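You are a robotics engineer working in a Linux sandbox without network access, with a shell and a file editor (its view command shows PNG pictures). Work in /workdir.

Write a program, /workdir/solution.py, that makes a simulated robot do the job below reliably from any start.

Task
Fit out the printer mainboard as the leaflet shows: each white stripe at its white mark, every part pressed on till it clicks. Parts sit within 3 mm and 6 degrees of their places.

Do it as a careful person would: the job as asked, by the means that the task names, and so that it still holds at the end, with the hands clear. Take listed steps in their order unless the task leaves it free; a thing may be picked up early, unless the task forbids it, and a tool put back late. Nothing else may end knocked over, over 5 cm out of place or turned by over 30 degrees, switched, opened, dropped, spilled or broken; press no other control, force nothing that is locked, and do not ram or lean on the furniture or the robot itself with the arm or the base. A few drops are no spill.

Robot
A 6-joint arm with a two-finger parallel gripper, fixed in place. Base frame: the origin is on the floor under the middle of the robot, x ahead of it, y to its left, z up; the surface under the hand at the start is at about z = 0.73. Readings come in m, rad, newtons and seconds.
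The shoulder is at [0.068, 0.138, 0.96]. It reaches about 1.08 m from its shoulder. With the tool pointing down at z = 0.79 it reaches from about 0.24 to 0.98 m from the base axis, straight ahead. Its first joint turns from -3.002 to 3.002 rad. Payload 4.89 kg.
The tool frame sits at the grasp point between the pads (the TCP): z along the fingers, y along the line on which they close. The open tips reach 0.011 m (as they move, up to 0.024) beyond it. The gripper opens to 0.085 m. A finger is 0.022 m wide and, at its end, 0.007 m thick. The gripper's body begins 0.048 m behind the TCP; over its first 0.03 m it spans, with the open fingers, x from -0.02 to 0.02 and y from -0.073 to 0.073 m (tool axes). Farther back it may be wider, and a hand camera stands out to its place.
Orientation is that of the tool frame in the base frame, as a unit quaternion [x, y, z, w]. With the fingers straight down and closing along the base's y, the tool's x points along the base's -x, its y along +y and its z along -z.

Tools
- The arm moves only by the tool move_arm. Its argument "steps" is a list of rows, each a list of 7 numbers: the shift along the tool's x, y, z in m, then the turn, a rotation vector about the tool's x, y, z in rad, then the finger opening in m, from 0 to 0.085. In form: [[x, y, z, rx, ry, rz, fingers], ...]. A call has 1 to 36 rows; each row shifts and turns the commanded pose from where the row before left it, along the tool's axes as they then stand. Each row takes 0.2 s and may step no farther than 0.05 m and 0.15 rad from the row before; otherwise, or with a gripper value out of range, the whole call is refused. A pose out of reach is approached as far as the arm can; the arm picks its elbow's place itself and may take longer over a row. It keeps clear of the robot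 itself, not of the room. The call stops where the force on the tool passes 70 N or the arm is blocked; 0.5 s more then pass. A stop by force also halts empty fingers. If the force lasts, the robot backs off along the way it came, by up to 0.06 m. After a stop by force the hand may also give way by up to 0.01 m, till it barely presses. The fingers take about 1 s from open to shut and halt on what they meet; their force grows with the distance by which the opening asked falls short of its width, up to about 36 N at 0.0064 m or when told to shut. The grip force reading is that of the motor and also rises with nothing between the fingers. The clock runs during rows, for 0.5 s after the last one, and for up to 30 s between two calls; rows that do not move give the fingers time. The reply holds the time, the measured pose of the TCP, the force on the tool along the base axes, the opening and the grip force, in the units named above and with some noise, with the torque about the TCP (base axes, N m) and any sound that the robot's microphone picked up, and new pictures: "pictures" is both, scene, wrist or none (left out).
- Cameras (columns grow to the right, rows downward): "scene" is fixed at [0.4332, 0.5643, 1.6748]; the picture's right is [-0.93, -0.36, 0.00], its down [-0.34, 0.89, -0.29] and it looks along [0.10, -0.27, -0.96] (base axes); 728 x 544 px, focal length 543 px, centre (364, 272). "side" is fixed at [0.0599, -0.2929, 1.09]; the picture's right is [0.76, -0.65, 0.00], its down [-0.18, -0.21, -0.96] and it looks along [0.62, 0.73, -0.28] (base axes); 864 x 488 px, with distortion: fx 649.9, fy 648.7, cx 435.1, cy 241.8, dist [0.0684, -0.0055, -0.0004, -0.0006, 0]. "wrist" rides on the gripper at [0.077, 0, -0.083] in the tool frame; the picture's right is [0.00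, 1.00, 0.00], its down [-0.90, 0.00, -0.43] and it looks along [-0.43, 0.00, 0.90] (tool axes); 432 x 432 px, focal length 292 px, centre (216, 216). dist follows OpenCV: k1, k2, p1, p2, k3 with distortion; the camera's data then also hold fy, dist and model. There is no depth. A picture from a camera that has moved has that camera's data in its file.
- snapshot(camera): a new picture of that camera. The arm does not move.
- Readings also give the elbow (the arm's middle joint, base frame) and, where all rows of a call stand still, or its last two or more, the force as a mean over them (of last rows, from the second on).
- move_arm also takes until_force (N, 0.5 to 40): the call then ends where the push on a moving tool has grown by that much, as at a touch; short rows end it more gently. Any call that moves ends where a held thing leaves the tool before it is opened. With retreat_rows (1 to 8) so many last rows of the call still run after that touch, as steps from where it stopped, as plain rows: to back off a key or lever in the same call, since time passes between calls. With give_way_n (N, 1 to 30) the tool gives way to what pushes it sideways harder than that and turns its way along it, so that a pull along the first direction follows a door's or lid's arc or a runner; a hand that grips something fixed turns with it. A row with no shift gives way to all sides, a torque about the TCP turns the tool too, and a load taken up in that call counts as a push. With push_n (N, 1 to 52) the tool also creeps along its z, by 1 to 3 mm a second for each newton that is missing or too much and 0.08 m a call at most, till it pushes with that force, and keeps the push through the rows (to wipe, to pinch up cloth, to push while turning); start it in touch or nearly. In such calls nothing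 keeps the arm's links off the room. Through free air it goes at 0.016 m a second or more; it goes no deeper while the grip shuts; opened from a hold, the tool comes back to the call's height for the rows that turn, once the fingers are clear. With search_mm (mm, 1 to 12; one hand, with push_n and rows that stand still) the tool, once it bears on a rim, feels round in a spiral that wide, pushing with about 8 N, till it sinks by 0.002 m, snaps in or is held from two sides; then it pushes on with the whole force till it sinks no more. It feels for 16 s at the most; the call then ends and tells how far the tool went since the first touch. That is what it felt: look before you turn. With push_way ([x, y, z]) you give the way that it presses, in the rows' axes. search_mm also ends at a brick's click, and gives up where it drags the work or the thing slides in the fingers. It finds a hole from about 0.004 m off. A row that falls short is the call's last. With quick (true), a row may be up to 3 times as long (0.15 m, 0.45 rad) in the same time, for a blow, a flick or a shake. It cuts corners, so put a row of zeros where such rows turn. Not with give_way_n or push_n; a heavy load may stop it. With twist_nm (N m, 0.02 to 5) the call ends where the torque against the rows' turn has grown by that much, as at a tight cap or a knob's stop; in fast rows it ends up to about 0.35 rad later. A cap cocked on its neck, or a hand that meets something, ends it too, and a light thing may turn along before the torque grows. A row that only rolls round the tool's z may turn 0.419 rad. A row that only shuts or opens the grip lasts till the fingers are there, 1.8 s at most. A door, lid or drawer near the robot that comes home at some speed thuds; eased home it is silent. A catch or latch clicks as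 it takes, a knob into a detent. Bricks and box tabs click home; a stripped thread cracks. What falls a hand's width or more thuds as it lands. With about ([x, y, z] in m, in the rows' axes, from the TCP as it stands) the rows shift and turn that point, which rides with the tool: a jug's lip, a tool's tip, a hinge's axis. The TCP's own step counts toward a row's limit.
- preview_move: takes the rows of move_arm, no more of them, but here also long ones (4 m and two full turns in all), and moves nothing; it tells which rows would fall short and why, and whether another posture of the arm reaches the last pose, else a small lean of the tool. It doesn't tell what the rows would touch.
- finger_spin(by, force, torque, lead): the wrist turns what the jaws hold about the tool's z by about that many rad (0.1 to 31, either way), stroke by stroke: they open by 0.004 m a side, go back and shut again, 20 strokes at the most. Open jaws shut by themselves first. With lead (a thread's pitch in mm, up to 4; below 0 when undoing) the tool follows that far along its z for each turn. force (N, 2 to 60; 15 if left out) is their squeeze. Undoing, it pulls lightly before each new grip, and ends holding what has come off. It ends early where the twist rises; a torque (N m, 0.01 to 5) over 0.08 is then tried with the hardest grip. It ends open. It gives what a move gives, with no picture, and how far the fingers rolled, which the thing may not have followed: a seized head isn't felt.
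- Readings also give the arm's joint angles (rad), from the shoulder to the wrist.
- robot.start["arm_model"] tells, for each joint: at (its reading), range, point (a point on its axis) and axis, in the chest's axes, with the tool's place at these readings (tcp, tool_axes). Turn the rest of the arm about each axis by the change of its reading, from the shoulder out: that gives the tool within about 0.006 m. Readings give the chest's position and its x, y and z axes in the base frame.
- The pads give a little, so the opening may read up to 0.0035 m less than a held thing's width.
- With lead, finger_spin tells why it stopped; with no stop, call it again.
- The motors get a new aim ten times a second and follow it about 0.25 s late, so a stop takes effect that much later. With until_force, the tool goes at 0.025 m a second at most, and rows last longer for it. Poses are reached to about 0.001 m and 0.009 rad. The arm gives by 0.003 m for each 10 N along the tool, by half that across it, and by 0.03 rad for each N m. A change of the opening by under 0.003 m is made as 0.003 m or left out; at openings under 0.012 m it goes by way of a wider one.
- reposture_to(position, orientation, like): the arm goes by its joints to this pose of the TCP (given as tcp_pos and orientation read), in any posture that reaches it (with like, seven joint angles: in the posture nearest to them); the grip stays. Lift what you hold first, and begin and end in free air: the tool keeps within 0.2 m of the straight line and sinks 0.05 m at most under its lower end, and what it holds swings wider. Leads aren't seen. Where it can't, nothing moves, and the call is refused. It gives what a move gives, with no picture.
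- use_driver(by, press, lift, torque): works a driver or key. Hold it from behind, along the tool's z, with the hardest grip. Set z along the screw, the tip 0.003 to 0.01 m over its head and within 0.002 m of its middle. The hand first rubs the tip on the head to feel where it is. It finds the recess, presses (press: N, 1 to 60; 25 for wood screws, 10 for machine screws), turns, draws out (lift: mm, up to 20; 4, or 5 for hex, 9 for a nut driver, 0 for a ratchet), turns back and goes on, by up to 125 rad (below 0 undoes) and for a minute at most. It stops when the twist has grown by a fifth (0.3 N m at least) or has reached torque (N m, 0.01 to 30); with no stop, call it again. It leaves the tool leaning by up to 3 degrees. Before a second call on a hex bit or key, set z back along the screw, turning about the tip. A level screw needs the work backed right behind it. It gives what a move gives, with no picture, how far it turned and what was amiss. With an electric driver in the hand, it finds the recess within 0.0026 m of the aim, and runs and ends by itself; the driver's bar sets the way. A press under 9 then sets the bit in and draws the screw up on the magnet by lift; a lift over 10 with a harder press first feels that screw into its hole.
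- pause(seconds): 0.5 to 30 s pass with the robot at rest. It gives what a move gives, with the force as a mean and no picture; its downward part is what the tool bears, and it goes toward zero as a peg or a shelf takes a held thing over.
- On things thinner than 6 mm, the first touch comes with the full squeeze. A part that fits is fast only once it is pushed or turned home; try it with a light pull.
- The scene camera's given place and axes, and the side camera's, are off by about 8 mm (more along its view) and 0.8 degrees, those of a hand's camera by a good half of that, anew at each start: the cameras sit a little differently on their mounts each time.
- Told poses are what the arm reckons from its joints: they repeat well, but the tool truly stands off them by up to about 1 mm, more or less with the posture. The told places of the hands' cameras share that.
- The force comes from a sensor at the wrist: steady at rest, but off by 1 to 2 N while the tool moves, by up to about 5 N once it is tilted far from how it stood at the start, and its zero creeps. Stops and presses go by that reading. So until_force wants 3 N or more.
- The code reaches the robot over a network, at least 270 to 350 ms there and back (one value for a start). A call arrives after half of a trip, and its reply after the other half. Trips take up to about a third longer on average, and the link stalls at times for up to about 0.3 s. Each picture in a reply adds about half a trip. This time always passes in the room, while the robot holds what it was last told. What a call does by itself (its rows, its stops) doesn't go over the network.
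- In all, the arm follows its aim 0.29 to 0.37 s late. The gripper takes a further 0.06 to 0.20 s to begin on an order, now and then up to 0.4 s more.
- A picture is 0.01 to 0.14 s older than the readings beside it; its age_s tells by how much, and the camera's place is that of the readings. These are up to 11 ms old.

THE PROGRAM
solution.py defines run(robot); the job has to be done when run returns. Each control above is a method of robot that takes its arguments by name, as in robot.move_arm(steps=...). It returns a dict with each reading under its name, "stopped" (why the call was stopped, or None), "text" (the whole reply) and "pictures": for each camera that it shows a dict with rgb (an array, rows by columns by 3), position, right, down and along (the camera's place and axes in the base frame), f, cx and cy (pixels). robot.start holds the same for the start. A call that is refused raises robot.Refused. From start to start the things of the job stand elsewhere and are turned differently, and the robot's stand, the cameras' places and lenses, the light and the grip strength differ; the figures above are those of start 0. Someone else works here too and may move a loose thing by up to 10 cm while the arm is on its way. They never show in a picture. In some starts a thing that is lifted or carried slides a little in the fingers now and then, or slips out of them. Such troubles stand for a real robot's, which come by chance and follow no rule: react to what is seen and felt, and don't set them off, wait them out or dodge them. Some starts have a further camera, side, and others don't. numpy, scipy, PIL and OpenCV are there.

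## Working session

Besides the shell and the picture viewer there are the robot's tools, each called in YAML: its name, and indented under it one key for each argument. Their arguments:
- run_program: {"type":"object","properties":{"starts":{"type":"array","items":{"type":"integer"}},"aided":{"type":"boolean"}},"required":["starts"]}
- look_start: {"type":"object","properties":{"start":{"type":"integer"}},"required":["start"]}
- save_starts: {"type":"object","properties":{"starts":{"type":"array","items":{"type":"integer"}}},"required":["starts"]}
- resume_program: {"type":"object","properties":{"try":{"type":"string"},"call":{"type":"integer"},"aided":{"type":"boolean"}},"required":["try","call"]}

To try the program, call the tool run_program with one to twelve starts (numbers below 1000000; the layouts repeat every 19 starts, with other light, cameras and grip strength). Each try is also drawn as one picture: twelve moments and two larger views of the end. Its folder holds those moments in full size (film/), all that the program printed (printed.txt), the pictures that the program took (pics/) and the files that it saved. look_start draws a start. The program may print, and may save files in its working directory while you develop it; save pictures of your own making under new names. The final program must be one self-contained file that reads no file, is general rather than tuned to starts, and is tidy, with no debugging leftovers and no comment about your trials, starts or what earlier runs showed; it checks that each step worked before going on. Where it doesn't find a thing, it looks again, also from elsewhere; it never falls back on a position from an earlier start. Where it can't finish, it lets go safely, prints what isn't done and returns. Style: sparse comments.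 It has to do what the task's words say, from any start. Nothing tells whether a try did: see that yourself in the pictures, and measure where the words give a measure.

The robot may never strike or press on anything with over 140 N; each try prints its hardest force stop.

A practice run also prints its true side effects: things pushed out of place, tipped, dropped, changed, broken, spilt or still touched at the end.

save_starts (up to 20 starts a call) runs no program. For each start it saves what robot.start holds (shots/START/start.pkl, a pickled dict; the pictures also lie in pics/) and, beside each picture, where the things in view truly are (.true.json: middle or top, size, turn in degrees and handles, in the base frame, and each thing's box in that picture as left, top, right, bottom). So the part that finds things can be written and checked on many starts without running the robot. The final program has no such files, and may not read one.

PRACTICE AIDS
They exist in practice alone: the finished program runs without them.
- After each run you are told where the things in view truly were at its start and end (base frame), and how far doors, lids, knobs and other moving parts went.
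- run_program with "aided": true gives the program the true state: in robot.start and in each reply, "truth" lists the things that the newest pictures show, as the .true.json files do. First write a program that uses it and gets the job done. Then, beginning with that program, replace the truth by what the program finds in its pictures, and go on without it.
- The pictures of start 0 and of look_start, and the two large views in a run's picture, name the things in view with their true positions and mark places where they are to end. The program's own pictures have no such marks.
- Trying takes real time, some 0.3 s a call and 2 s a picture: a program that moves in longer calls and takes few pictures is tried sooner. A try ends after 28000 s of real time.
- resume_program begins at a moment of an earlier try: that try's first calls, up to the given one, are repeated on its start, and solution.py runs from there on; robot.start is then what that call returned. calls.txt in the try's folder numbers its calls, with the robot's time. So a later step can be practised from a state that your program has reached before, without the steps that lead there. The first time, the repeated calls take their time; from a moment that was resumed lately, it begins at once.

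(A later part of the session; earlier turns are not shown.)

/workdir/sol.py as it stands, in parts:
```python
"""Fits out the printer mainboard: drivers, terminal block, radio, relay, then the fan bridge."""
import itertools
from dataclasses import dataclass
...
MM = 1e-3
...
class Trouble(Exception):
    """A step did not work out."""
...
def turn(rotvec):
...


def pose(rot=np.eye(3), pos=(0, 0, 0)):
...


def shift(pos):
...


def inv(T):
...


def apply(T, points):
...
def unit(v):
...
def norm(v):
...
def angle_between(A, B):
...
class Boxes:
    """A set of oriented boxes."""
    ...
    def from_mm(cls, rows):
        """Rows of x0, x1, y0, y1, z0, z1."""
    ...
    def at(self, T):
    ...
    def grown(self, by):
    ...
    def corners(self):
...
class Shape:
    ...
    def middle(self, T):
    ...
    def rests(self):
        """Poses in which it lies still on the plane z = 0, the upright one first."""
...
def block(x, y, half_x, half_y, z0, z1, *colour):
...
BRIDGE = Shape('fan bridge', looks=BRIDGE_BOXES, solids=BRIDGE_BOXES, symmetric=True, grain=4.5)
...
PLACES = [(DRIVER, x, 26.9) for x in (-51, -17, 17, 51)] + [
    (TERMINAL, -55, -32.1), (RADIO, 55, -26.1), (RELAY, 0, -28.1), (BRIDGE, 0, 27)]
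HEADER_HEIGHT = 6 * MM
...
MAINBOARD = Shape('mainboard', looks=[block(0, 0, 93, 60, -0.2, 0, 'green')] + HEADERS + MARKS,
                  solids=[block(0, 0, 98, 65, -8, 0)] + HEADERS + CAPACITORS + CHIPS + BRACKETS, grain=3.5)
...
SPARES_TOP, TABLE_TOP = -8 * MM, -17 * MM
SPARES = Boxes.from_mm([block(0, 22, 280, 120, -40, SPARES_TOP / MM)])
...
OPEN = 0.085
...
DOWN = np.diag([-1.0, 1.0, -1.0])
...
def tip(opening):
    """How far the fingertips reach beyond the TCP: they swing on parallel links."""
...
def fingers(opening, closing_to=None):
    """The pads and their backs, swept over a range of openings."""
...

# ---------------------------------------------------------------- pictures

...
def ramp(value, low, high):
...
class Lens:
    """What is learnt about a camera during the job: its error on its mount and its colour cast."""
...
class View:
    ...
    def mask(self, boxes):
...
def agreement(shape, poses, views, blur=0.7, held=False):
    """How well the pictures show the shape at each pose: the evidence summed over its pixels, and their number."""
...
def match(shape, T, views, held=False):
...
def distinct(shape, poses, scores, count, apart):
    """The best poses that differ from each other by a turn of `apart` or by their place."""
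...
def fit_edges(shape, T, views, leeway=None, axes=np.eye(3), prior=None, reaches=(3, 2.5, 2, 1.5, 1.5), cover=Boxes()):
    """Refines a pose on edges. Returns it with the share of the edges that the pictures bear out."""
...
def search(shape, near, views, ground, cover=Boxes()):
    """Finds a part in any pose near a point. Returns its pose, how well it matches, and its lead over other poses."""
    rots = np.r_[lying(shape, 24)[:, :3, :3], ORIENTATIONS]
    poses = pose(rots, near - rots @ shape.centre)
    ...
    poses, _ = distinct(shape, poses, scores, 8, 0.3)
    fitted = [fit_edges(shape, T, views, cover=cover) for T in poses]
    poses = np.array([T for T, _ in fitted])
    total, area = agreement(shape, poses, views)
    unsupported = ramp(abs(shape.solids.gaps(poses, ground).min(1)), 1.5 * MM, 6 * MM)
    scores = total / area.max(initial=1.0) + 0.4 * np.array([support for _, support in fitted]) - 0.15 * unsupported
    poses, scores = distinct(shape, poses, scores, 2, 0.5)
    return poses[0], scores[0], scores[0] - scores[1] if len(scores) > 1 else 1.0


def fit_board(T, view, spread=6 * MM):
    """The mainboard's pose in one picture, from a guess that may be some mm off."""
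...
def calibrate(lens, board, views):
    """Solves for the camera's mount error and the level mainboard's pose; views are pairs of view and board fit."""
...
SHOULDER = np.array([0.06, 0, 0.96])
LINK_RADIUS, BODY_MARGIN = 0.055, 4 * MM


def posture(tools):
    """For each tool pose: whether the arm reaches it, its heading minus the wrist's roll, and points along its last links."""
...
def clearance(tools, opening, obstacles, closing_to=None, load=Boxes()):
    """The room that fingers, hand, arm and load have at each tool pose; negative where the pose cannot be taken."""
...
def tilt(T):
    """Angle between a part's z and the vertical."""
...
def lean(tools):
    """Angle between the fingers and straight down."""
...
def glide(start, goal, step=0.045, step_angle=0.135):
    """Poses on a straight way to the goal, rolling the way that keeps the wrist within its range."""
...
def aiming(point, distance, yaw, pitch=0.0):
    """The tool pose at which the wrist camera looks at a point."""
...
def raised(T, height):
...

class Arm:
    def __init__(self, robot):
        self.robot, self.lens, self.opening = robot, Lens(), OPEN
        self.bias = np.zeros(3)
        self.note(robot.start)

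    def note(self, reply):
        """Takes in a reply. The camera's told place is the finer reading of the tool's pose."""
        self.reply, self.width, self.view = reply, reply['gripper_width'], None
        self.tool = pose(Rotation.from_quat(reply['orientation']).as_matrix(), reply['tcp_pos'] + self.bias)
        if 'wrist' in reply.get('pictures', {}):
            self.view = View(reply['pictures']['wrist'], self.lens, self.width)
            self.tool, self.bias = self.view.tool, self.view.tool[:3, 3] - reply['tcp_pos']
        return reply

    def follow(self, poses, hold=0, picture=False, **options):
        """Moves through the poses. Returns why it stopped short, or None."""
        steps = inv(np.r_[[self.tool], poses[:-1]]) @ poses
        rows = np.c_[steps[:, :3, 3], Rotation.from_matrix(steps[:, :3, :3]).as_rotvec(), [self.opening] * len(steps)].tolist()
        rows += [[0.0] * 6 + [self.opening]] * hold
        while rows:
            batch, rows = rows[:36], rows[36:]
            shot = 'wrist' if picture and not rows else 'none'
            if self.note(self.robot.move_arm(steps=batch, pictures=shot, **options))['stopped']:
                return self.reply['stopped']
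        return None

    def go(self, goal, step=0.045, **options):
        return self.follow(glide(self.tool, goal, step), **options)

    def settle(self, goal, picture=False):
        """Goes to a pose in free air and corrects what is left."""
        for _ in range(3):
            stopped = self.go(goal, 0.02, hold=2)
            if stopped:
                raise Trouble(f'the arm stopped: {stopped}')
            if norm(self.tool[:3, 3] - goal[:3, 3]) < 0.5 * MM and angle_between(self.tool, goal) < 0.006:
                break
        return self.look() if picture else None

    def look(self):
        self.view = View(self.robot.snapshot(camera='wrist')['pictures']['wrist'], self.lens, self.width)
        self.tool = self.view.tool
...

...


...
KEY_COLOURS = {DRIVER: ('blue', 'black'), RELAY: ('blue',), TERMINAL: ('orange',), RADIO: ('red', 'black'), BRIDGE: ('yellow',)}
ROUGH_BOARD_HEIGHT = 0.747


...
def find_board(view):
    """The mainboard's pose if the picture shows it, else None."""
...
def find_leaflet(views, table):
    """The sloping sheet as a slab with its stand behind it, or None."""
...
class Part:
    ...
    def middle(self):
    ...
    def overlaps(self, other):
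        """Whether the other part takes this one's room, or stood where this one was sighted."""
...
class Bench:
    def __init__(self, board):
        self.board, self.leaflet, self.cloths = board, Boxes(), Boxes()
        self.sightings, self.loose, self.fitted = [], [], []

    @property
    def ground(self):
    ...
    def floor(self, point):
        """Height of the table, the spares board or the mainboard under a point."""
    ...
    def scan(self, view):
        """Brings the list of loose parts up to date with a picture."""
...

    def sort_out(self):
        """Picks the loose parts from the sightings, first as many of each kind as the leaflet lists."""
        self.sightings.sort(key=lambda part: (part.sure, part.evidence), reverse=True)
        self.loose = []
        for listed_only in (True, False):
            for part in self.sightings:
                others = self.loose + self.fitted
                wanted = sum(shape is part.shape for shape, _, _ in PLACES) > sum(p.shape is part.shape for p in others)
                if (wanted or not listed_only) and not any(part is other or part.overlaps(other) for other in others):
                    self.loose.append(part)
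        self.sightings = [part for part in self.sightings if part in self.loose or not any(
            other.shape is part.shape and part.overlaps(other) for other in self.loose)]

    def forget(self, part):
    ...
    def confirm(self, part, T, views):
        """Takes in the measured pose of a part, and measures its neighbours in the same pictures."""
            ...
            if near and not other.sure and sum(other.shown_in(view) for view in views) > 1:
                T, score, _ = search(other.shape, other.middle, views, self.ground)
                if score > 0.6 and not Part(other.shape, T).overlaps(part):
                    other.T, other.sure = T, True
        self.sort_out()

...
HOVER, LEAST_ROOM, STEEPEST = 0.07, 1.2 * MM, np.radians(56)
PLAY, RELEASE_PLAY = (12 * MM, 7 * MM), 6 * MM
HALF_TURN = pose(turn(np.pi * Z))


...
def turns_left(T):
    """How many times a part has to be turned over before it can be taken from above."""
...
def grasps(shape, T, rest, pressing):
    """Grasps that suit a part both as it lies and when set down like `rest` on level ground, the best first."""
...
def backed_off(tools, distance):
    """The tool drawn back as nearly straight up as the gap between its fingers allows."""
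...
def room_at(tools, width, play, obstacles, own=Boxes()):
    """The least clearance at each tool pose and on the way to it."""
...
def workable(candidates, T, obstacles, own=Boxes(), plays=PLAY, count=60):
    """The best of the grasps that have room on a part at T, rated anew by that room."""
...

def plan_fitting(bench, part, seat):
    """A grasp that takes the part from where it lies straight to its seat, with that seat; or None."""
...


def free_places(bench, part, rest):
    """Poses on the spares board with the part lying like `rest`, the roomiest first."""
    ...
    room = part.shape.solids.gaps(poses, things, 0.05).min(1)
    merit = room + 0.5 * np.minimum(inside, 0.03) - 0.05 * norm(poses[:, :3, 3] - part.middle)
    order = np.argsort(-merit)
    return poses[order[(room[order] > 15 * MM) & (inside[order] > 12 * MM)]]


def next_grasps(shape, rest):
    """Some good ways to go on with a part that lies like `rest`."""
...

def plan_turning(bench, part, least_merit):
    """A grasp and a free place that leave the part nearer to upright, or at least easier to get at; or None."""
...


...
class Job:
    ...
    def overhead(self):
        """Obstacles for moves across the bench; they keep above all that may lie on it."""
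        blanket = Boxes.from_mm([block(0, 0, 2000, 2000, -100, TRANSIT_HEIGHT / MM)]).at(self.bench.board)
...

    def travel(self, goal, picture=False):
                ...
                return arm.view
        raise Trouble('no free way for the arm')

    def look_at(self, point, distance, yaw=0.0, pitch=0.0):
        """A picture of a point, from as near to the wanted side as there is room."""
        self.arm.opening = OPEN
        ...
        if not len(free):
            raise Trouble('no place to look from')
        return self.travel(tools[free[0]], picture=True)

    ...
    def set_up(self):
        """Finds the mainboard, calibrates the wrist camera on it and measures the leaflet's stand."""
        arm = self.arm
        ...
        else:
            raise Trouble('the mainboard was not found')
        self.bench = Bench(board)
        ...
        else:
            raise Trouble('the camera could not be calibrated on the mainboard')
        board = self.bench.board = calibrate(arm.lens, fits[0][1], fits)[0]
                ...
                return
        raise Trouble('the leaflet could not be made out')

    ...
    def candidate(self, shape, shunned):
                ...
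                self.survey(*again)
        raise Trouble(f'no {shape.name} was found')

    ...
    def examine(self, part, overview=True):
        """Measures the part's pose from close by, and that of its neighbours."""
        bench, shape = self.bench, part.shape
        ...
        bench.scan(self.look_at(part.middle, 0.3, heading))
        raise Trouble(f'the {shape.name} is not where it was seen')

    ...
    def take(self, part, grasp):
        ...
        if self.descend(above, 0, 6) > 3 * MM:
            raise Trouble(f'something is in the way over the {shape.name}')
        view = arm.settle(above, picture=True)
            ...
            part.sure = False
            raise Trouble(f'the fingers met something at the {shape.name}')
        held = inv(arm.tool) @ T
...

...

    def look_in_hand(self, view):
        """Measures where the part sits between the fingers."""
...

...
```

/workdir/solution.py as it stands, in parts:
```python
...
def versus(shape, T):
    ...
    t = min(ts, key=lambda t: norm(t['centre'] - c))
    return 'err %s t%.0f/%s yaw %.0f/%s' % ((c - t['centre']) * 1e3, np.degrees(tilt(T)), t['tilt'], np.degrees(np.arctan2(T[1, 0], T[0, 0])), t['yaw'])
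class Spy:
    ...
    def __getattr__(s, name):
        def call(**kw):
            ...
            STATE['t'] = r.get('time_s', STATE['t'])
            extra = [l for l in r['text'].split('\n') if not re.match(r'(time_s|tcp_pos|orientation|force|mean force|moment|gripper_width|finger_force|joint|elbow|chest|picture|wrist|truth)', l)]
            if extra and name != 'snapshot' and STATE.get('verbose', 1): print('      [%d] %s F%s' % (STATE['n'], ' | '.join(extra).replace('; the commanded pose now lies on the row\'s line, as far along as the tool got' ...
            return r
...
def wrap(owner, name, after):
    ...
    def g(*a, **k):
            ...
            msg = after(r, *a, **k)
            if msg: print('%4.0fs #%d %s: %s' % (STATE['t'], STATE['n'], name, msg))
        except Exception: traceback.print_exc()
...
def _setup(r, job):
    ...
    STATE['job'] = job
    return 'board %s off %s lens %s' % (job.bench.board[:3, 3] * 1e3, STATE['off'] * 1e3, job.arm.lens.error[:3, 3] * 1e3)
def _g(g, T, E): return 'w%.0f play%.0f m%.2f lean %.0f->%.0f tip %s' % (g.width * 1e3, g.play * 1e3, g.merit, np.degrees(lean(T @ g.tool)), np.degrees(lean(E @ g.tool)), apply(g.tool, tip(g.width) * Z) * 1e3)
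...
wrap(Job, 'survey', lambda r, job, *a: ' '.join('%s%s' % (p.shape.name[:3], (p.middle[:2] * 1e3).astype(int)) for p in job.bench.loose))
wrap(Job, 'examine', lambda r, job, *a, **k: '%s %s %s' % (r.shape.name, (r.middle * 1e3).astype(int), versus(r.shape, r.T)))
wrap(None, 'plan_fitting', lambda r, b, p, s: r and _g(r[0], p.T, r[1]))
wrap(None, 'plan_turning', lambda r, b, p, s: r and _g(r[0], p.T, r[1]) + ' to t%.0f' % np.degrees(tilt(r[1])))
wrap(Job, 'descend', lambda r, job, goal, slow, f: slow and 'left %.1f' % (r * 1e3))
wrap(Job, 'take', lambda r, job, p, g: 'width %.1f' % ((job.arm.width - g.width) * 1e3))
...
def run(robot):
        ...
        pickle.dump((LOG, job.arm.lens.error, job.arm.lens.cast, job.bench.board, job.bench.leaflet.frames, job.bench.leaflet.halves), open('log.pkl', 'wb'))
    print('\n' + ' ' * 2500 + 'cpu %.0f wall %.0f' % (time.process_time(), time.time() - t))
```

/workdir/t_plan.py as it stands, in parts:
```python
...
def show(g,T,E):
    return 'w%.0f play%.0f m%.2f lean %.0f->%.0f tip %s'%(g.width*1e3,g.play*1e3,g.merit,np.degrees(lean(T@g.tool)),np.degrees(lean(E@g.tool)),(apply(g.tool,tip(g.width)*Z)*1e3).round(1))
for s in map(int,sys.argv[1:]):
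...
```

```bash
cd /workdir; cp -r src src_v1; python3 - <<'E'
import re
def sub(f, a, b):
    s=open(f).read(); assert s.count(a)==1,(f,a,s.count(a)); open(f,'w').write(s.replace(a,b))
# vision
sub('src/c_vision.py','''    """Finds a part in any pose near a point. Returns its pose, how well it matches, and its lead over other poses."""''',
 '''    """Finds a part in any pose near a point. Returns its pose and its lead over other poses, 0 if it isn't there."""''')
sub('src/c_vision.py','''    fitted = [fit_edges(shape, T, views, cover=cover) for T in poses]
    poses = np.array([T for T, _ in fitted])
    total, area = agreement(shape, poses, views)
    unsupported = ramp(abs(shape.solids.gaps(poses, ground).min(1)), 1.5 * MM, 6 * MM)
    scores = total / area.max(initial=1.0) + 0.4 * np.array([support for _, support in fitted]) - 0.15 * unsupported
    poses, scores = distinct(shape, poses, scores, 2, 0.5)
    return poses[0], scores[0], scores[0] - scores[1] if len(scores) > 1 else 1.0
''','''    poses, support = map(np.array, zip(*[fit_edges(shape, T, views, cover=cover) for T in poses]))
    total, area = agreement(shape, poses, views)
    afloat = ramp(abs(shape.solids.gaps(poses, ground).min(1)), 1.5 * MM, 6 * MM)
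    scores = total / area.max(initial=1.0) + 0.4 * support - 0.15 * afloat
    there = scores.max() > 0.45 and support[scores.argmax()] > 0.42
    poses, scores = distinct(shape, poses, scores, 2, 0.5)
    return poses[0], there * (scores[0] - scores[1] if len(scores) > 1 else 1.0)
''')
# arm
s=open('src/d_arm.py').read()
s=s[:s.index('class Arm:')]+'''class Arm:
    def __init__(self, robot):
        self.robot, self.lens, self.opening = robot, Lens(), OPEN
        self.bias, self.clicks = np.zeros(3), 0
        self.note(robot.start)

    def note(self, reply):
        """Takes in a reply. The camera's told place is the finer reading of the tool's pose."""
        self.width, self.view = reply['gripper_width'], None
        self.clicks += any(sound in str(reply.get('heard')) for sound in ('snap', 'click'))
        self.tool = pose(Rotation.from_quat(reply['orientation']).as_matrix(), reply['tcp_pos'] + self.bias)
        if 'wrist' in reply.get('pictures', {}):
            self.view = View(reply['pictures']['wrist'], self.lens, self.width)
            self.tool, self.bias = self.view.tool, self.view.tool[:3, 3] - reply['tcp_pos']

    def send(self, rows, picture=False, **options):
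        """Runs rows. Returns whether a touch that the options ask for ended them."""
        for first in range(0, len(rows), 36):
            shot = 'wrist' if picture and first + 36 >= len(rows) else 'none'
            try:
                reply = self.robot.move_arm(steps=[[*row, self.opening] for row in rows[first:first + 36]], pictures=shot, **options)
            except self.robot.Refused as refusal:
                raise Trouble(f'a move was refused: {refusal}')
            self.note(reply)
            if reply['stopped']:
                if not options or 'left the tool' in reply['stopped']:
                    raise Trouble(reply['stopped'])
                return True
        return False

    def follow(self, poses, picture=False, **options):
        steps = inv(np.r_[[self.tool], poses[:-1]]) @ poses
        rows = np.c_[steps[:, :3, 3], Rotation.from_matrix(steps[:, :3, :3]).as_rotvec()].tolist()
        return self.send(rows + [STILL] * 2 * picture, picture, **options)

    def go(self, goal, step=0.045, **options):
        return self.follow(glide(self.tool, goal, step), **options)

    def descend(self, goal, slow, force):
        """Goes to a pose, the last stretch slowly, unless it meets something. Returns the distance left."""
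        way = self.tool[:3, 3] - goal[:3, 3]
        if norm(way) < slow + 2 * MM or not self.go(shift(unit(way) * slow) @ goal, 4 * MM, until_force=6):
            self.go(goal, MM, until_force=force)
        return (self.tool[:3, 3] - goal[:3, 3]) @ unit(way)

    def press(self, force, **options):
        """Presses along the fingers, then eases off."""
        self.send([STILL] * 11, push_n=force, **options)
        self.send([STILL] * 5, push_n=2)

    def grip(self, opening, picture=False):
        self.opening = float(np.clip(opening, 0, OPEN))
        self.send([STILL], picture)


'''
s=s.replace("LINK_RADIUS, BODY_MARGIN = 0.055, 4 * MM\n","LINK_RADIUS, BODY_MARGIN = 0.055, 4 * MM\nSTILL = [0.0] * 6\n")
open('src/d_arm.py','w').write(s)
# bench
f='src/e_bench.py'
sub(f,"        self.sightings, self.loose, self.fitted = [], [], []\n","        self.sightings, self.loose, self.fitted = [], [], []\n        self.setbacks, self.mistakes = [], []\n")
sub(f,'''        self.sightings.sort(key=lambda part: (part.sure, part.evidence), reverse=True)
        self.loose = []
        for listed_only in (True, False):
            for part in self.sightings:
                others = self.loose + self.fitted
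                wanted = sum(shape is part.shape for shape, _, _ in PLACES) > sum(p.shape is part.shape for p in others)
                if (wanted or not listed_only) and not any(part is other or part.overlaps(other) for other in others):
                    self.loose.append(part)
''','''        self.sightings.sort(key=lambda part: (part.sure, self.credit(part)), reverse=True)
        self.loose = []
        for listed_only in (True, False):
            for part in self.sightings:
                wanted = self.unseen(part.shape) > 0 or not listed_only
                if wanted and not any(part is other or part.overlaps(other) for other in self.loose + self.fitted):
                    self.loose.append(part)
''')
sub(f,'''    def sort_out(self):
''','''    def unseen(self, shape):
        """How many of the listed parts of this shape are neither fitted nor known to lie somewhere."""
        return sum(kind is shape for kind, _, _ in PLACES) - sum(part.shape is shape for part in self.loose + self.fitted)

    def setbacks_at(self, point, within=0.015):
        return sum(norm(point - spot) < within for spot in self.setbacks)

    def refuted(self, part):
        """How often a close look has failed to find such a part there."""
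        return sum(other.shape is part.shape and norm(other.middle - part.middle) < 0.02 for other in self.mistakes)

    def credit(self, part):
        """The weight of a sighting. The bridge's fan also passes for the black underside of a smaller part."""
        return part.evidence * (3 if part.shape is BRIDGE else 1) / 4 ** self.refuted(part)

    def sort_out(self):
''')
sub(f,'''                T, score, _ = search(other.shape, other.middle, views, self.ground)
                if score > 0.6 and not Part(other.shape, T).overlaps(part):
''','''                T, lead = search(other.shape, other.middle, views, self.ground)
                if lead > CLEAR_LEAD and not Part(other.shape, T).overlaps(part):
''')
sub(f,"ROUGH_BOARD_HEIGHT = 0.747\n","ROUGH_BOARD_HEIGHT, CLEAR_LEAD = 0.747, 0.08\n")
# plan
f='src/f_plan.py'
sub(f,"    merit = room + 0.5 * np.minimum(inside, 0.03) - 0.05 * norm(poses[:, :3, 3] - part.middle)\n",
"    merit = room + 0.5 * np.minimum(inside, 0.03) - 0.05 * norm(poses[:, :3, 3] - part.middle)\n    merit -= 0.04 * bench.setbacks_at(poses[:, :3, 3], 0.04)\n")
s=open(f).read()
s=s[:s.index('def plan_turning')]+'''def choose_place(bench, part, rest, grasp):
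    """A free place to leave a part that is held in this grasp, where it can be taken again; or None."""
    obstacles, onward = bench.obstacles(part), next_grasps(part.shape, rest)
    places = free_places(bench, part, rest)[:700]
    for first in range(0, len(places), 70):
        batch = places[first:first + 70]
        tools = batch @ grasp.tool
        ways = sum((clearance(batch @ g.tool, g.width + PLAY[0], obstacles) > LEAST_ROOM for g in onward), np.zeros(len(batch)))
        good = (ways > 0) & (room_at(tools, grasp.width, PLAY[0], obstacles) > LEAST_ROOM)
        if good.any():
            ease = 0.05 * ways - 0.3 * abs(posture(tools)[1]) - np.arange(len(batch)) / 100
            return batch[np.where(good, ease, -np.inf).argmax()]
    return None


def plan_turning(bench, part):
    """A grasp and a way of lying that leave the part nearer to upright, or at least easier to get at; or None."""
    shape, obstacles, options = part.shape, bench.obstacles(part), []
    for rest in shape.rests:
        if turns_left(rest) <= turns_left(part.T) and abs(tilt(rest) - 2.2) > 0.3:
            options += [(grasp, rest) for grasp in workable(grasps(shape, part.T, rest, False), part.T, obstacles, part.solids)[:24:4]]
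    options.sort(key=lambda option: (option[0].merit < FIRM_GRASP, turns_left(option[1]), -option[0].merit))
    return next(((grasp, rest) for grasp, rest in options if choose_place(bench, part, rest, grasp) is not None), None)


'''
s=s.replace("HALF_TURN = pose(turn(np.pi * Z))\n","HALF_TURN, FIRM_GRASP = pose(turn(np.pi * Z)), 1.3\n")
open(f,'w').write(s)
E
cat > src/g_job.py <<'E'
# ---------------------------------------------------------------- the job

LOOKOUTS = [(0.52, 0.26, 1.05), (0.62, 0.3, 1.1), (0.55, -0.05, 1.08), (0.45, 0.55, 1.08), (0.5, -0.35, 1.08)]
BOARD_VIEWS = [(0.26, 0, 0), (0.24, -75, 0), (0.22, 20, -22), (0.22, 20, 18), (0.24, 115, 0)]
LEAFLET_VIEWS = [(-0.04, -0.03, 0.27), (0.08, -0.03, 0.27), (0.16, -0.06, 0.3), (-0.12, -0.08, 0.3)]
CLOSE_UPS = [(-55, 0), (55, 0), (0, -22), (125, -18), (-125, -18)]
SURVEY = [(0.26, 0.12, 0), (0, 0.12, 0), (-0.26, 0.12, 0), (-0.26, -0.05, 0), (0, -0.05, 0), (0.26, -0.05, 0)]
SURVEY_ROUNDS = [(0.0, 1.0), (1.2, 1.0), (-1.2, 1.4)]
TRANSIT_HEIGHT, PRESS, HARD_PRESS, ATTEMPTS = 0.045, 32, 42, 16
LYING_FLAT = (2 * MM, 2 * MM, 0.05 * MM, 1e-3, 1e-3, 0.03)


def sits_at(shape, T, seat, height):
    """Whether a part stands over its seat, the right way round and at most so high."""
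    off = inv(seat) @ T
    turned = min(angle_between(off, way) for way in (np.eye(4), HALF_TURN)[:1 + shape.symmetric])
    return norm(off[:2, 3]) < 2.5 * MM and off[2, 3] < height and turned < np.radians(6)


class Job:
    def __init__(self, robot):
        self.arm, self.bench = Arm(robot), None
        # The part in the fingers, its pose in the tool's frame, the grasp, and how it is to lie if put down.
        self.part = self.held = self.grasp = self.rest = None

    # Moving about

    def load(self):
        return self.part.shape.solids.at(self.held) if self.part else Boxes()

    def overhead(self):
        """Obstacles for moves across the bench; they keep above all that may lie on it."""
        blanket = Boxes.from_mm([block(0, 0, 2000, 2000, -100, TRANSIT_HEIGHT / MM)]).at(self.bench.board)
        return blanket + self.bench.leaflet.grown(8 * MM) + self.bench.cloths.grown(8 * MM)

    def travel(self, goal, picture=False):
        arm, obstacles = self.arm, self.overhead()
        ends = np.array([arm.tool, goal])
        least = min(0, clearance(ends, arm.opening, obstacles, load=self.load()).min() - MM)
        for back, rise in itertools.product((0, 0.08, 0.16), (0, 0.03, 0.07, 0.13, 0.2)):
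            vias = shift(rise * Z - back * unit(ends[:, :3, 3] * (1, 1, 0))) @ ends
            stops = [ends[0], *(vias if back or rise else ()), goal]
            path = np.concatenate([glide(a, b) for a, b in zip(stops, stops[1:])])
            if clearance(path, arm.opening, obstacles, load=self.load()).min() > max(least, -0.04):
                arm.follow(path, picture)
                return arm.view
        raise Trouble('no free way for the arm')

    def look_at(self, point, distance, yaw=0.0, pitch=0.0):
        """A picture of a point, from as near to the wanted side as there is room."""
        self.arm.opening = OPEN
        sides = sorted(itertools.product(np.radians(np.arange(-150, 151, 15)), np.radians((0, -10, 10, 22)), (0, 0.03, 0.07)),
                       key=lambda side: abs(side[0]) + 2 * abs(side[1]) + 15 * side[2])
        tools = np.array([aiming(point, distance + more, yaw + a, pitch + b) for a, b, more in sides])
        free = np.flatnonzero(clearance(tools, OPEN, self.overhead()) > 2 * MM)
        if not len(free):
            raise Trouble('no place to look from')
        return self.travel(tools[free[0]], picture=True)

    def withdraw(self):
        """Up from wherever the fingers are, slowly at first."""
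        for step, most in ((5 * MM, 15 * MM), (0.02, 0.1), (0.02, 0.1)):
            missing = self.bench.board[2, 3] + 0.075 - self.arm.tool[2, 3]
            if missing > 4 * MM:
                self.arm.go(backed_off(self.arm.tool, min(missing, most)), step)

    # Finding things

    def set_up(self):
        """Finds the mainboard, calibrates the wrist camera on it and measures the leaflet's stand."""
        arm = self.arm
        for place in LOOKOUTS:
            arm.go(pose(DOWN, place), picture=True)
            board = find_board(arm.view)
            if board is not None:
                break
        else:
            raise Trouble('the mainboard was not found')
        self.bench = Bench(board)
        around = arm.view.mask(SPARES.at(board)) & ~arm.view.mask(MAINBOARD.solids.at(board)) & ~arm.view.hidden
        grey = np.median(arm.view.rgb[around], 0)
        arm.lens.cast = grey / grey.mean()
        fits = []
        for distance, yaw, pitch in BOARD_VIEWS * 2:
            view = self.look_at(board[:3, 3], distance, *np.radians((yaw, pitch)))
            T, support = fit_board(fits[0][1] if fits else board, view)
            if support > 0.4:
                fits.append((view, T))
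            if len(fits) == len(BOARD_VIEWS):
                break
        else:
            raise Trouble('the camera could not be calibrated on the mainboard')
        board = self.bench.board = calibrate(arm.lens, fits[0][1], fits)[0]
        views = []
        for place in LEAFLET_VIEWS:
            views.append(self.travel(pose(turn(-0.4 * Y) @ DOWN, apply(board, place)), picture=True))
            leaflet = find_leaflet(views, board[2, 3] + TABLE_TOP) if len(views) > 1 else None
            if leaflet:
                self.bench.leaflet = leaflet
                return
        raise Trouble('the leaflet could not be made out')

    def survey(self):
        """Looks over the bench, and again from other sides and farther out while a part is missing."""
        bench = self.bench
        for yaw, spread in SURVEY_ROUNDS:
            for spot in apply(bench.board, np.multiply(SURVEY, spread)):
                with suppress(Trouble):
                    bench.scan(self.look_at(spot, 0.35, yaw))
            if all(bench.unseen(shape) <= 0 for shape in KEY_COLOURS) and not any(map(bench.refuted, bench.loose)):
                return

    def candidate(self, shape):
        """The loose part of this shape to work on next."""
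        bench = self.bench

        def trusted():
            parts = [part for part in bench.loose if part.shape is shape]
            return [part for part in parts[:len(parts) + min(bench.unseen(shape), 0)] if part.sure or bench.refuted(part) < 2]

        def bother(part):
            on_board = bench.floor(part.middle) > bench.board[2, 3] - MM
            return bench.setbacks_at(part.middle) // 2 + bench.refuted(part), not on_board, turns_left(part.T)

        if not trusted():
            self.survey()
        if not trusted():
            bench.mistakes.clear()
            raise Trouble(f'no {shape.name} was found')
        return min(trusted(), key=bother)

    def examine(self, part, overview=True):
        """Measures the part's pose from close by, and that of its neighbours."""
        bench, shape = self.bench, part.shape
        heading = 0.6 * np.arctan2(part.middle[1], part.middle[0]) + 0.5 * bench.refuted(part)
        if overview:
            bench.scan(self.look_at(part.middle, 0.3, heading))
            alike = [other for other in bench.loose if other.shape is shape and norm(other.middle - part.middle) < 0.13]
            part = min(alike, key=lambda other: norm(other.middle - part.middle), default=part)
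        first = np.sign(heading - posture(self.arm.tool)[1][0]) or 1
        views = []
        for yaw, pitch in np.radians(CLOSE_UPS):
            views.append(self.look_at(part.middle, 0.16 + 0.6 * shape.radius, heading + first * yaw, pitch))
            if len(views) > 1:
                if all(match(shape, part.T, [view]) < -0.6 for view in views[-2:]):
                    break
                for pictures in (views, views[-2:])[:len(views) - 1]:
                    T, lead = search(shape, part.middle, pictures, bench.ground, bench.mounted)
                    if lead > (CLEAR_LEAD if len(pictures) < 4 else CLEAR_LEAD / 3):
                        bench.confirm(part, T, pictures)
                        return part
        bench.mistakes.append(Part(shape, part.T))
        bench.forget(part)
        bench.scan(self.look_at(part.middle, 0.33, heading))
        raise Trouble(f'the {shape.name} is not where it was seen')

    # Handling

    def take(self, part, grasp, rest):
        arm, bench, shape = self.arm, self.bench, part.shape
        seen_again = bench.setbacks_at(part.middle, 2 * MM)
        arm.opening = grasp.width + grasp.play
        try:
            self.travel(backed_off(part.T @ grasp.tool, HOVER))
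            if arm.go(backed_off(part.T @ grasp.tool, 26 * MM), 4 * MM, picture=True, until_force=6):
                raise Trouble(f'something is in the way over the {shape.name}')
            T, support = fit_edges(shape, part.T, [arm.view], LYING_FLAT, reaches=(4, 3, 2, 1.5))
            if support > 0.45 and norm(shape.middle(T) - part.middle) < 3 * MM:
                part.T = T
            elif not seen_again and not (support > 0.2 and norm(shape.middle(T) - part.middle) < 0.7 * MM):
                raise Trouble(f'the {shape.name} may have been moved')
            goal = part.T @ grasp.tool
            if arm.descend(goal, 4 * MM, 4) > 2 * MM:
                raise Trouble(f'the fingers met something at the {shape.name}')
            arm.grip(grasp.width - 10 * MM, picture=True)
            if not -3.5 * MM < arm.width - grasp.width < 1.5 * MM:
                arm.grip(grasp.width + grasp.play)
                raise Trouble(f'the fingers did not close on the {shape.name}')
        except Trouble:
            part.sure = False
            bench.setbacks.append(part.middle)
            raise
        bench.forget(part)
        self.part, self.grasp, self.rest = part, grasp, rest
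        self.held = inv(grasp.tool @ shift(apply(inv(goal), arm.tool[:3, 3]) * (1, 0, 1)))
        self.look_in_hand()
        self.withdraw()

    def holding(self):
        return self.part is not None and self.arm.width > self.arm.opening + 4 * MM

    def look_in_hand(self):
        """Measures where the part sits between the fingers. Returns how far it has slid since the last look."""
        shape, view = self.part.shape, self.arm.view
        if not self.holding():
            raise Trouble(f'the {shape.name} has slipped out of the fingers')
        before, leeway = view.tool @ self.held, (2 * MM, 0.3 * MM, 0.1 * MM, 1e-3, 0.03, 1e-3)
        T, support = fit_edges(shape, before, [view], leeway, view.tool[:3, :3], reaches=(4, 3, 2, 1.5))
        self.held, self.support = inv(view.tool) @ T, support
        return norm(apply(T, shape.corners) - apply(before, shape.corners)).max()

    def carry(self, place, height):
        """Brings the part over a place. Returns how far it has slid on the way."""
        self.travel(raised(place @ inv(self.held), HOVER))
        if self.arm.go(raised(place @ inv(self.held), height), 5 * MM, picture=True, until_force=6):
            raise Trouble(f'the {self.part.shape.name} met something on its way down')
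        return self.look_in_hand()

    def release(self, play):
        """Lets go and draws back. Returns the part as it was left."""
        part, part.T, part.sure = self.part, self.arm.tool @ self.held, False
        self.arm.grip(self.arm.width + play)
        self.part = None
        self.bench.sightings.append(part)
        self.bench.sort_out()
        self.withdraw()
        return part

    def put_down(self):
        """Sets the part down on a free spot of the spares board."""
        for last_try in (False, True):
            place = choose_place(self.bench, self.part, self.rest, self.grasp)
            if place is None:
                raise Trouble(f'no free place for the {self.part.shape.name}')
            slid = self.carry(place, 0.04)
            left = self.arm.descend(raised(place @ inv(self.held), -8 * MM), 12 * MM + slid, 3)
            if left < 13 * MM + slid or last_try:
                return self.release(PLAY[0])
            self.bench.setbacks.append(place[:3, 3])
            self.withdraw()

    def press_on(self, seat):
        """Presses the held part on and lets go. Returns it as it was left."""
        arm, bench = self.arm, self.bench
        self.carry(seat, 0.04)
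        board, support = fit_edges(MAINBOARD, bench.board, [arm.view], (2 * MM, 2 * MM, 0.05 * MM, 1e-4, 1e-4, 0.01),
                                   cover=bench.mounted + self.load().at(arm.tool))
        if support > 0.3:
            seat = board @ inv(bench.board) @ seat
        arm.clicks = 0
        left = arm.descend(raised(seat @ inv(self.held), -3 * MM), HEADER_HEIGHT + 6 * MM, 4) - 3 * MM
        if left > HEADER_HEIGHT + 5 * MM:
            raise Trouble(f'the {self.part.shape.name} met something over its place')
        if left < HEADER_HEIGHT - 2 * MM:
            arm.press(PRESS)
        if not arm.clicks:
            arm.press(PRESS, search_mm=4)
        return self.release(RELEASE_PLAY + MM)

    def press_from_above(self, part, seat):
        """Presses a part that stands in its place home with the shut fingers. Returns whether it is down."""
        arm, solids = self.arm, part.shape.solids
        tops = solids.frames[:, :3, 3] + solids.halves * Z
        top = tops[tops[:, 2].argmax()]
        tools = np.array([seat @ pose(turn(k * np.pi / 2 * Z) @ DOWN, top + tip(0) * Z) for k in range(4)])
        room = clearance(tools, 0, self.bench.obstacles(part))
        goal = tools[np.where(room > LEAST_ROOM, -abs(posture(tools)[1]), -np.inf).argmax()]
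        arm.opening, arm.clicks = 0.0, 0
        self.travel(raised(goal, HOVER))
        if arm.descend(raised(goal, -3 * MM), 12 * MM, 4) < 3 * MM + HEADER_HEIGHT + 3 * MM:
            arm.press(HARD_PRESS)
        down = arm.clicks or arm.tool[2, 3] - goal[2, 3] < 2.5 * MM
        self.withdraw()
        return down

    def seen_in_place(self, shape, seat):
        for yaw in (0.3, -0.9, 1.5):
            view = self.look_at(shape.middle(seat), 0.17 + shape.radius, yaw)
            T, support = fit_edges(shape, seat, [view], LYING_FLAT, cover=self.bench.mounted)
            if support > 0.35 and sits_at(shape, T, seat, 2 * MM):
                return True
        return False

    def empty_hand(self):
        """After trouble: puts down what is still held, or looks where it fell."""
        if self.holding():
            self.withdraw()
            self.put_down()
        elif self.part:
            spot, self.part = self.part.shape.middle(self.arm.tool @ self.held), None
            self.arm.grip(self.grasp.width + RELEASE_PLAY)
            self.withdraw()
            self.bench.scan(self.look_at(np.r_[spot[:2], self.bench.board[2, 3]], 0.35))
        else:
            self.withdraw()

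    def make_room(self, part, seat):
        """Moves away the nearest neighbour of a part, or of its place, that can be got at."""
        bench, around = self.bench, part.solids + part.shape.solids.at(seat)
        bench.setbacks += [part.middle] * 2
        gaps = {other: other.shape.solids.gaps(other.T, around, 0.05).min() for other in bench.loose if other is not part}
        for other in sorted((other for other in gaps if gaps[other] < 0.04), key=gaps.get):
            other = self.examine(other, overview=False)
            plan = plan_turning(bench, other)
            if plan:
                self.take(other, *plan)
                self.put_down()
                return
        raise Trouble(f'no room to take the {part.shape.name}')

    def fit(self, shape, seat):
        """Works on until a part of this shape is pressed on in the seat."""
        bench, part = self.bench, None
        for _ in range(ATTEMPTS):
            try:
                self.empty_hand()
                part = self.examine(part, overview=False) if part else self.examine(self.candidate(shape))
                done = sits_at(shape, part.T, seat, HEADER_HEIGHT - MM) and self.press_from_above(part, seat)
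                if done:
                    pass
                elif plan := plan_fitting(bench, part, seat):
                    grasp, end = plan
                    self.take(part, grasp, shape.rests[0])
                    part = self.press_on(end)
                    done = self.arm.clicks and self.seen_in_place(shape, end)
                elif plan := plan_turning(bench, part):
                    self.take(part, *plan)
                    part = self.put_down()
                else:
                    part = self.make_room(part, seat)
                if done:
                    bench.fitted.append(Part(shape, seat))
                    bench.forget(part)
                    return
            except Trouble as trouble:
                print(f'{shape.name}: {trouble}')
                part = None
        raise Trouble(f'the {shape.name} could not be fitted')

    def stand_clear(self):
        """Leaves nothing in the fingers and the hand well above the work."""
        with suppress(Trouble):
            self.empty_hand()
        with suppress(Trouble):
            if self.holding():
                self.arm.descend(raised(self.arm.tool, -0.12), 0.12, 3)
                self.release(PLAY[0])
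            self.look_at(self.bench.board[:3, 3], 0.3)


def run(robot):
    job = Job(robot)
    try:
        job.set_up()
        job.survey()
        for shape, x, y in PLACES:
            job.fit(shape, job.bench.board @ shift((x * MM, y * MM, 0)))
        print('All parts are pressed on.')
    except Trouble as trouble:
        left = PLACES[len(job.bench.fitted):] if job.bench else PLACES
        print(f'Stopped: {trouble}. Not fitted:', ', '.join(shape.name for shape, _, _ in left))
    if job.bench:
        job.stand_clear()
E
sed -i 's/^import itertools$/import itertools\nfrom contextlib import suppress/' src/a_geom.py
cat > src/z_dev.py <<'E'
import pickle, time, traceback, re, builtins, sys
np.set_printoptions(precision=1, suppress=True, linewidth=200)
LOG = []; EV = []; STATE = {'truth': [], 't': 0, 'off': np.zeros(3), 'n': 0}
DEV = open('dev.txt', 'w')
def dev(*a): builtins.print(*a, file=DEV, flush=True)
def print(*a):
    builtins.print(*[str(x)[:110] for x in a]); dev('%4.0fs #%d !!' % (STATE['t'], STATE['n']), *a)
def boxmid(sh, T): return apply(T, (sh.corners.max(0) + sh.corners.min(0)) / 2)
def versus(shape, T):
    c = boxmid(shape, T) - STATE['off']
    ts = [t for t in STATE['truth'] if t['name'] == shape.name]
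    if not ts: return 't%.0f' % np.degrees(tilt(T))
    t = min(ts, key=lambda t: norm(t['centre'] - c))
    return 'err %s t%.0f/%s yaw %.0f/%s' % ((c - t['centre']) * 1e3, np.degrees(tilt(T)), t['tilt'], np.degrees(np.arctan2(T[1, 0], T[0, 0])), t['yaw'])
class Spy:
    def __init__(s, robot): s.robot, s.start, s.Refused = robot, robot.start, robot.Refused
    def __getattr__(s, name):
        def call(**kw):
            r = getattr(s.robot, name)(**kw); STATE['n'] += 1
            LOG.append((name, kw, r))
            if r.get('pictures') and 'truth' in r: STATE['truth'] = r['truth']
            STATE['t'] = r.get('time_s', STATE['t']); STATE['F'] = r.get('force')
            extra = [l for l in r['text'].split('\n') if not re.match(r'(time_s|tcp_pos|orientation|force|mean force|moment|gripper_width|finger_force|joint|elbow|chest|picture|wrist|truth)', l)]
            if extra and name != 'snapshot': dev('      [%d] %s F%s' % (STATE['n'], ' | '.join(extra).replace('; the commanded pose now lies on the row\'s line, as far along as the tool got', '').replace('the force on the tool changed by as much as was asked', 'touch')[:360], r.get('force')))
            return r
        return call
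def wrap(owner, name, after):
    f = getattr(owner, name) if owner else globals()[name]
    def g(*a, **k):
        r = f(*a, **k)
        try:
            msg = after(r, *a, **k)
            if msg: dev('%4.0fs #%d %s: %s' % (STATE['t'], STATE['n'], name, msg))
        except Exception: traceback.print_exc(file=DEV)
        return r
    if owner: setattr(owner, name, g)
    else: globals()[name] = g
def _setup(r, job):
    t = [t for _, _, r in LOG for t in r.get('truth', []) if t['name'] == 'printer mainboard']
    if t: STATE['off'] = job.bench.board[:3, 3] - t[0]['centre']
    STATE['job'] = job
    return 'board %s off %s lens %s' % (job.bench.board[:3, 3] * 1e3, STATE['off'] * 1e3, job.arm.lens.error[:3, 3] * 1e3)
def _g(g, T, E): return 'w%.0f play%.0f m%.2f lean %.0f->%.0f tip %s' % (g.width * 1e3, g.play * 1e3, g.merit, np.degrees(lean(T @ g.tool)), np.degrees(lean(E @ g.tool)), apply(g.tool, tip(g.width) * Z) * 1e3)
def _hand(r, job, *a):
    EV.append(('hand', STATE['n'], job.part.shape.name, job.held.copy(), job.grasp.tool, job.grasp.width))
    return 'slid %.1f sup %.2f moved %s %.1fdeg w%.1f %s' % (r * 1e3, getattr(job, 'support', 0), (job.part.shape.middle(job.held) - job.part.shape.middle(inv(job.grasp.tool))) * 1e3, np.degrees(angle_between(job.held, inv(job.grasp.tool))), (job.arm.width - job.grasp.width) * 1e3, versus(job.part.shape, job.arm.view.tool @ job.held))
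def _exam(r, job, *a, **k):
    EV.append(('exam', STATE['n'], r.shape.name, r.T.copy(), [(p.shape.name, p.T.copy(), p.sure) for p in job.bench.loose], [(p.shape.name, p.T) for p in job.bench.fitted], job.bench.cloths.frames, job.bench.cloths.halves))
    return '%s %s %s' % (r.shape.name, (r.middle * 1e3).astype(int), versus(r.shape, r.T))
wrap(Job, 'set_up', _setup)
wrap(Job, 'survey', lambda r, job, *a: ' '.join('%s%s' % (p.shape.name[:3], (p.middle[:2] * 1e3).astype(int)) for p in job.bench.loose))
wrap(Job, 'examine', _exam)
wrap(None, 'search', lambda r, sh, near, views, *a: r[1] < 0.15 and '%s %d views lead %.2f' % (sh.name, len(views), r[1]))
wrap(None, 'plan_fitting', lambda r, b, p, s: r and _g(r[0], p.T, r[1]))
wrap(None, 'plan_turning', lambda r, b, p: r and _g(r[0], p.T, r[1]) + ' to t%.0f' % np.degrees(tilt(r[1])))
wrap(Arm, 'descend', lambda r, arm, goal, slow, f: 'left %.1f' % (r * 1e3))
wrap(Job, 'look_in_hand', _hand)
wrap(Job, 'release', lambda r, job, *a: 'at %s' % (apply(inv(job.bench.board), r.T[:3, 3]) * 1e3))
wrap(Job, 'seen_in_place', lambda r, job, sh, seat: '%s %s' % (r, versus(sh, seat)))
wrap(Job, 'press_from_above', lambda r, *a: str(r))
wrap(Job, 'fit', lambda r, job, sh, seat: '=========== %s' % sh.name)
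wrap(Arm, 'press', lambda r, arm, *a, **k: '%s height %s F %s' % (k, STATE['job'].part and apply(inv(STATE['job'].bench.board), (arm.tool @ STATE['job'].held)[:3, 3]) * 1e3, STATE['F']))
_run = run
def run(robot):
    t = time.time()
    try: _run(Spy(robot))
    except Exception: traceback.print_exc(file=sys.stdout)
    job = STATE.get('job')
    if job:
        for t_ in STATE['truth']:
            if t_['name'] in [s.name for s in KEY_COLOURS]: dev('END', t_['name'][:4], apply(inv(job.bench.board), t_['centre'] + STATE['off']) * 1e3, t_['yaw'], t_['tilt'])
        for _, _, r in LOG:
            for p in r.get('pictures', {}).values(): p['rgb'] = np.asarray(p['rgb'])
        pickle.dump((LOG, job.arm.lens.error, job.arm.lens.cast, job.bench.board, job.bench.leaflet.frames, job.bench.leaflet.halves), open('log.pkl', 'wb'))
        pickle.dump(EV, open('ev.pkl', 'wb'))
    dev('cpu %.0f wall %.0f' % (time.process_time(), time.time() - t))
E
python3 build.py dev; python3 -m pyflakes sol.py 2>&1 | head; python3 -c "import sol"; cat t_plan.py; python3 --version
```

```text
python3.13: No module named pyflakes
import pickle,time,sys
from dbg import *
np.set_printoptions(precision=3,suppress=True,linewidth=200)
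C=pickle.load(open('calib.pkl','rb')); F=pickle.load(open('fits.pkl','rb'))
def show(g,T,E):
    return 'w%.0f play%.0f m%.2f lean %.0f->%.0f tip %s'%(g.width*1e3,g.play*1e3,g.merit,np.degrees(lean(T@g.tool)),np.degrees(lean(E@g.tool)),(apply(g.tool,tip(g.width)*Z)*1e3).round(1))
for s in map(int,sys.argv[1:]):
    lens,B=C[s]; L=pickle.load(open(f'runs/004_start{s}/log.pkl','rb'))
    bench=Bench(B); V=[View(r['pictures']['wrist'],lens,OPEN) for n,r in L if n=='leaf']
    bench.leaflet=find_leaflet(V,B[2,3]+TABLE_TOP)
    for s2,name,T,*_ in F:
        if s2==s:
            p=Part(SH[' '.join(name.split()[:2])],T); p.sure=True; bench.settle(p,[View(r['pictures']['wrist'],lens,OPEN) for n,r in L if n==name]); bench.loose.append(p)
    for shape,x,y in PLACES:
        p=[p for p in bench.loose if p.shape is shape]
        if not p: continue
        p=p[0]; seat=B@shift((x*MM,y*MM,0))
        for k in range(5):
            t=time.time(); r=plan_fitting(bench,p,seat)
            if r: print(s,shape.name,'t%.0f'%tilt(p.T),'FIT',show(r[0],p.T,r[1]),round(time.time()-t,1)); break
            r=plan_turning(bench,p,1.3) or plan_turning(bench,p,0)
            if not r: print(s,shape.name,'t%.0f'%tilt(p.T),'NO PLAN',p.middle,round(time.time()-t,1)); break
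            print(s,shape.name,'t%.0f->%.0f'%(tilt(p.T),tilt(r[1])),show(r[0],p.T,r[1]),(shape.middle(r[1])-p.middle)[:2],round(time.time()-t,1)); p.T=r[1]
        bench.loose.remove(p); p.T=seat; bench.fitted.append(p)
Python 3.13.15
```

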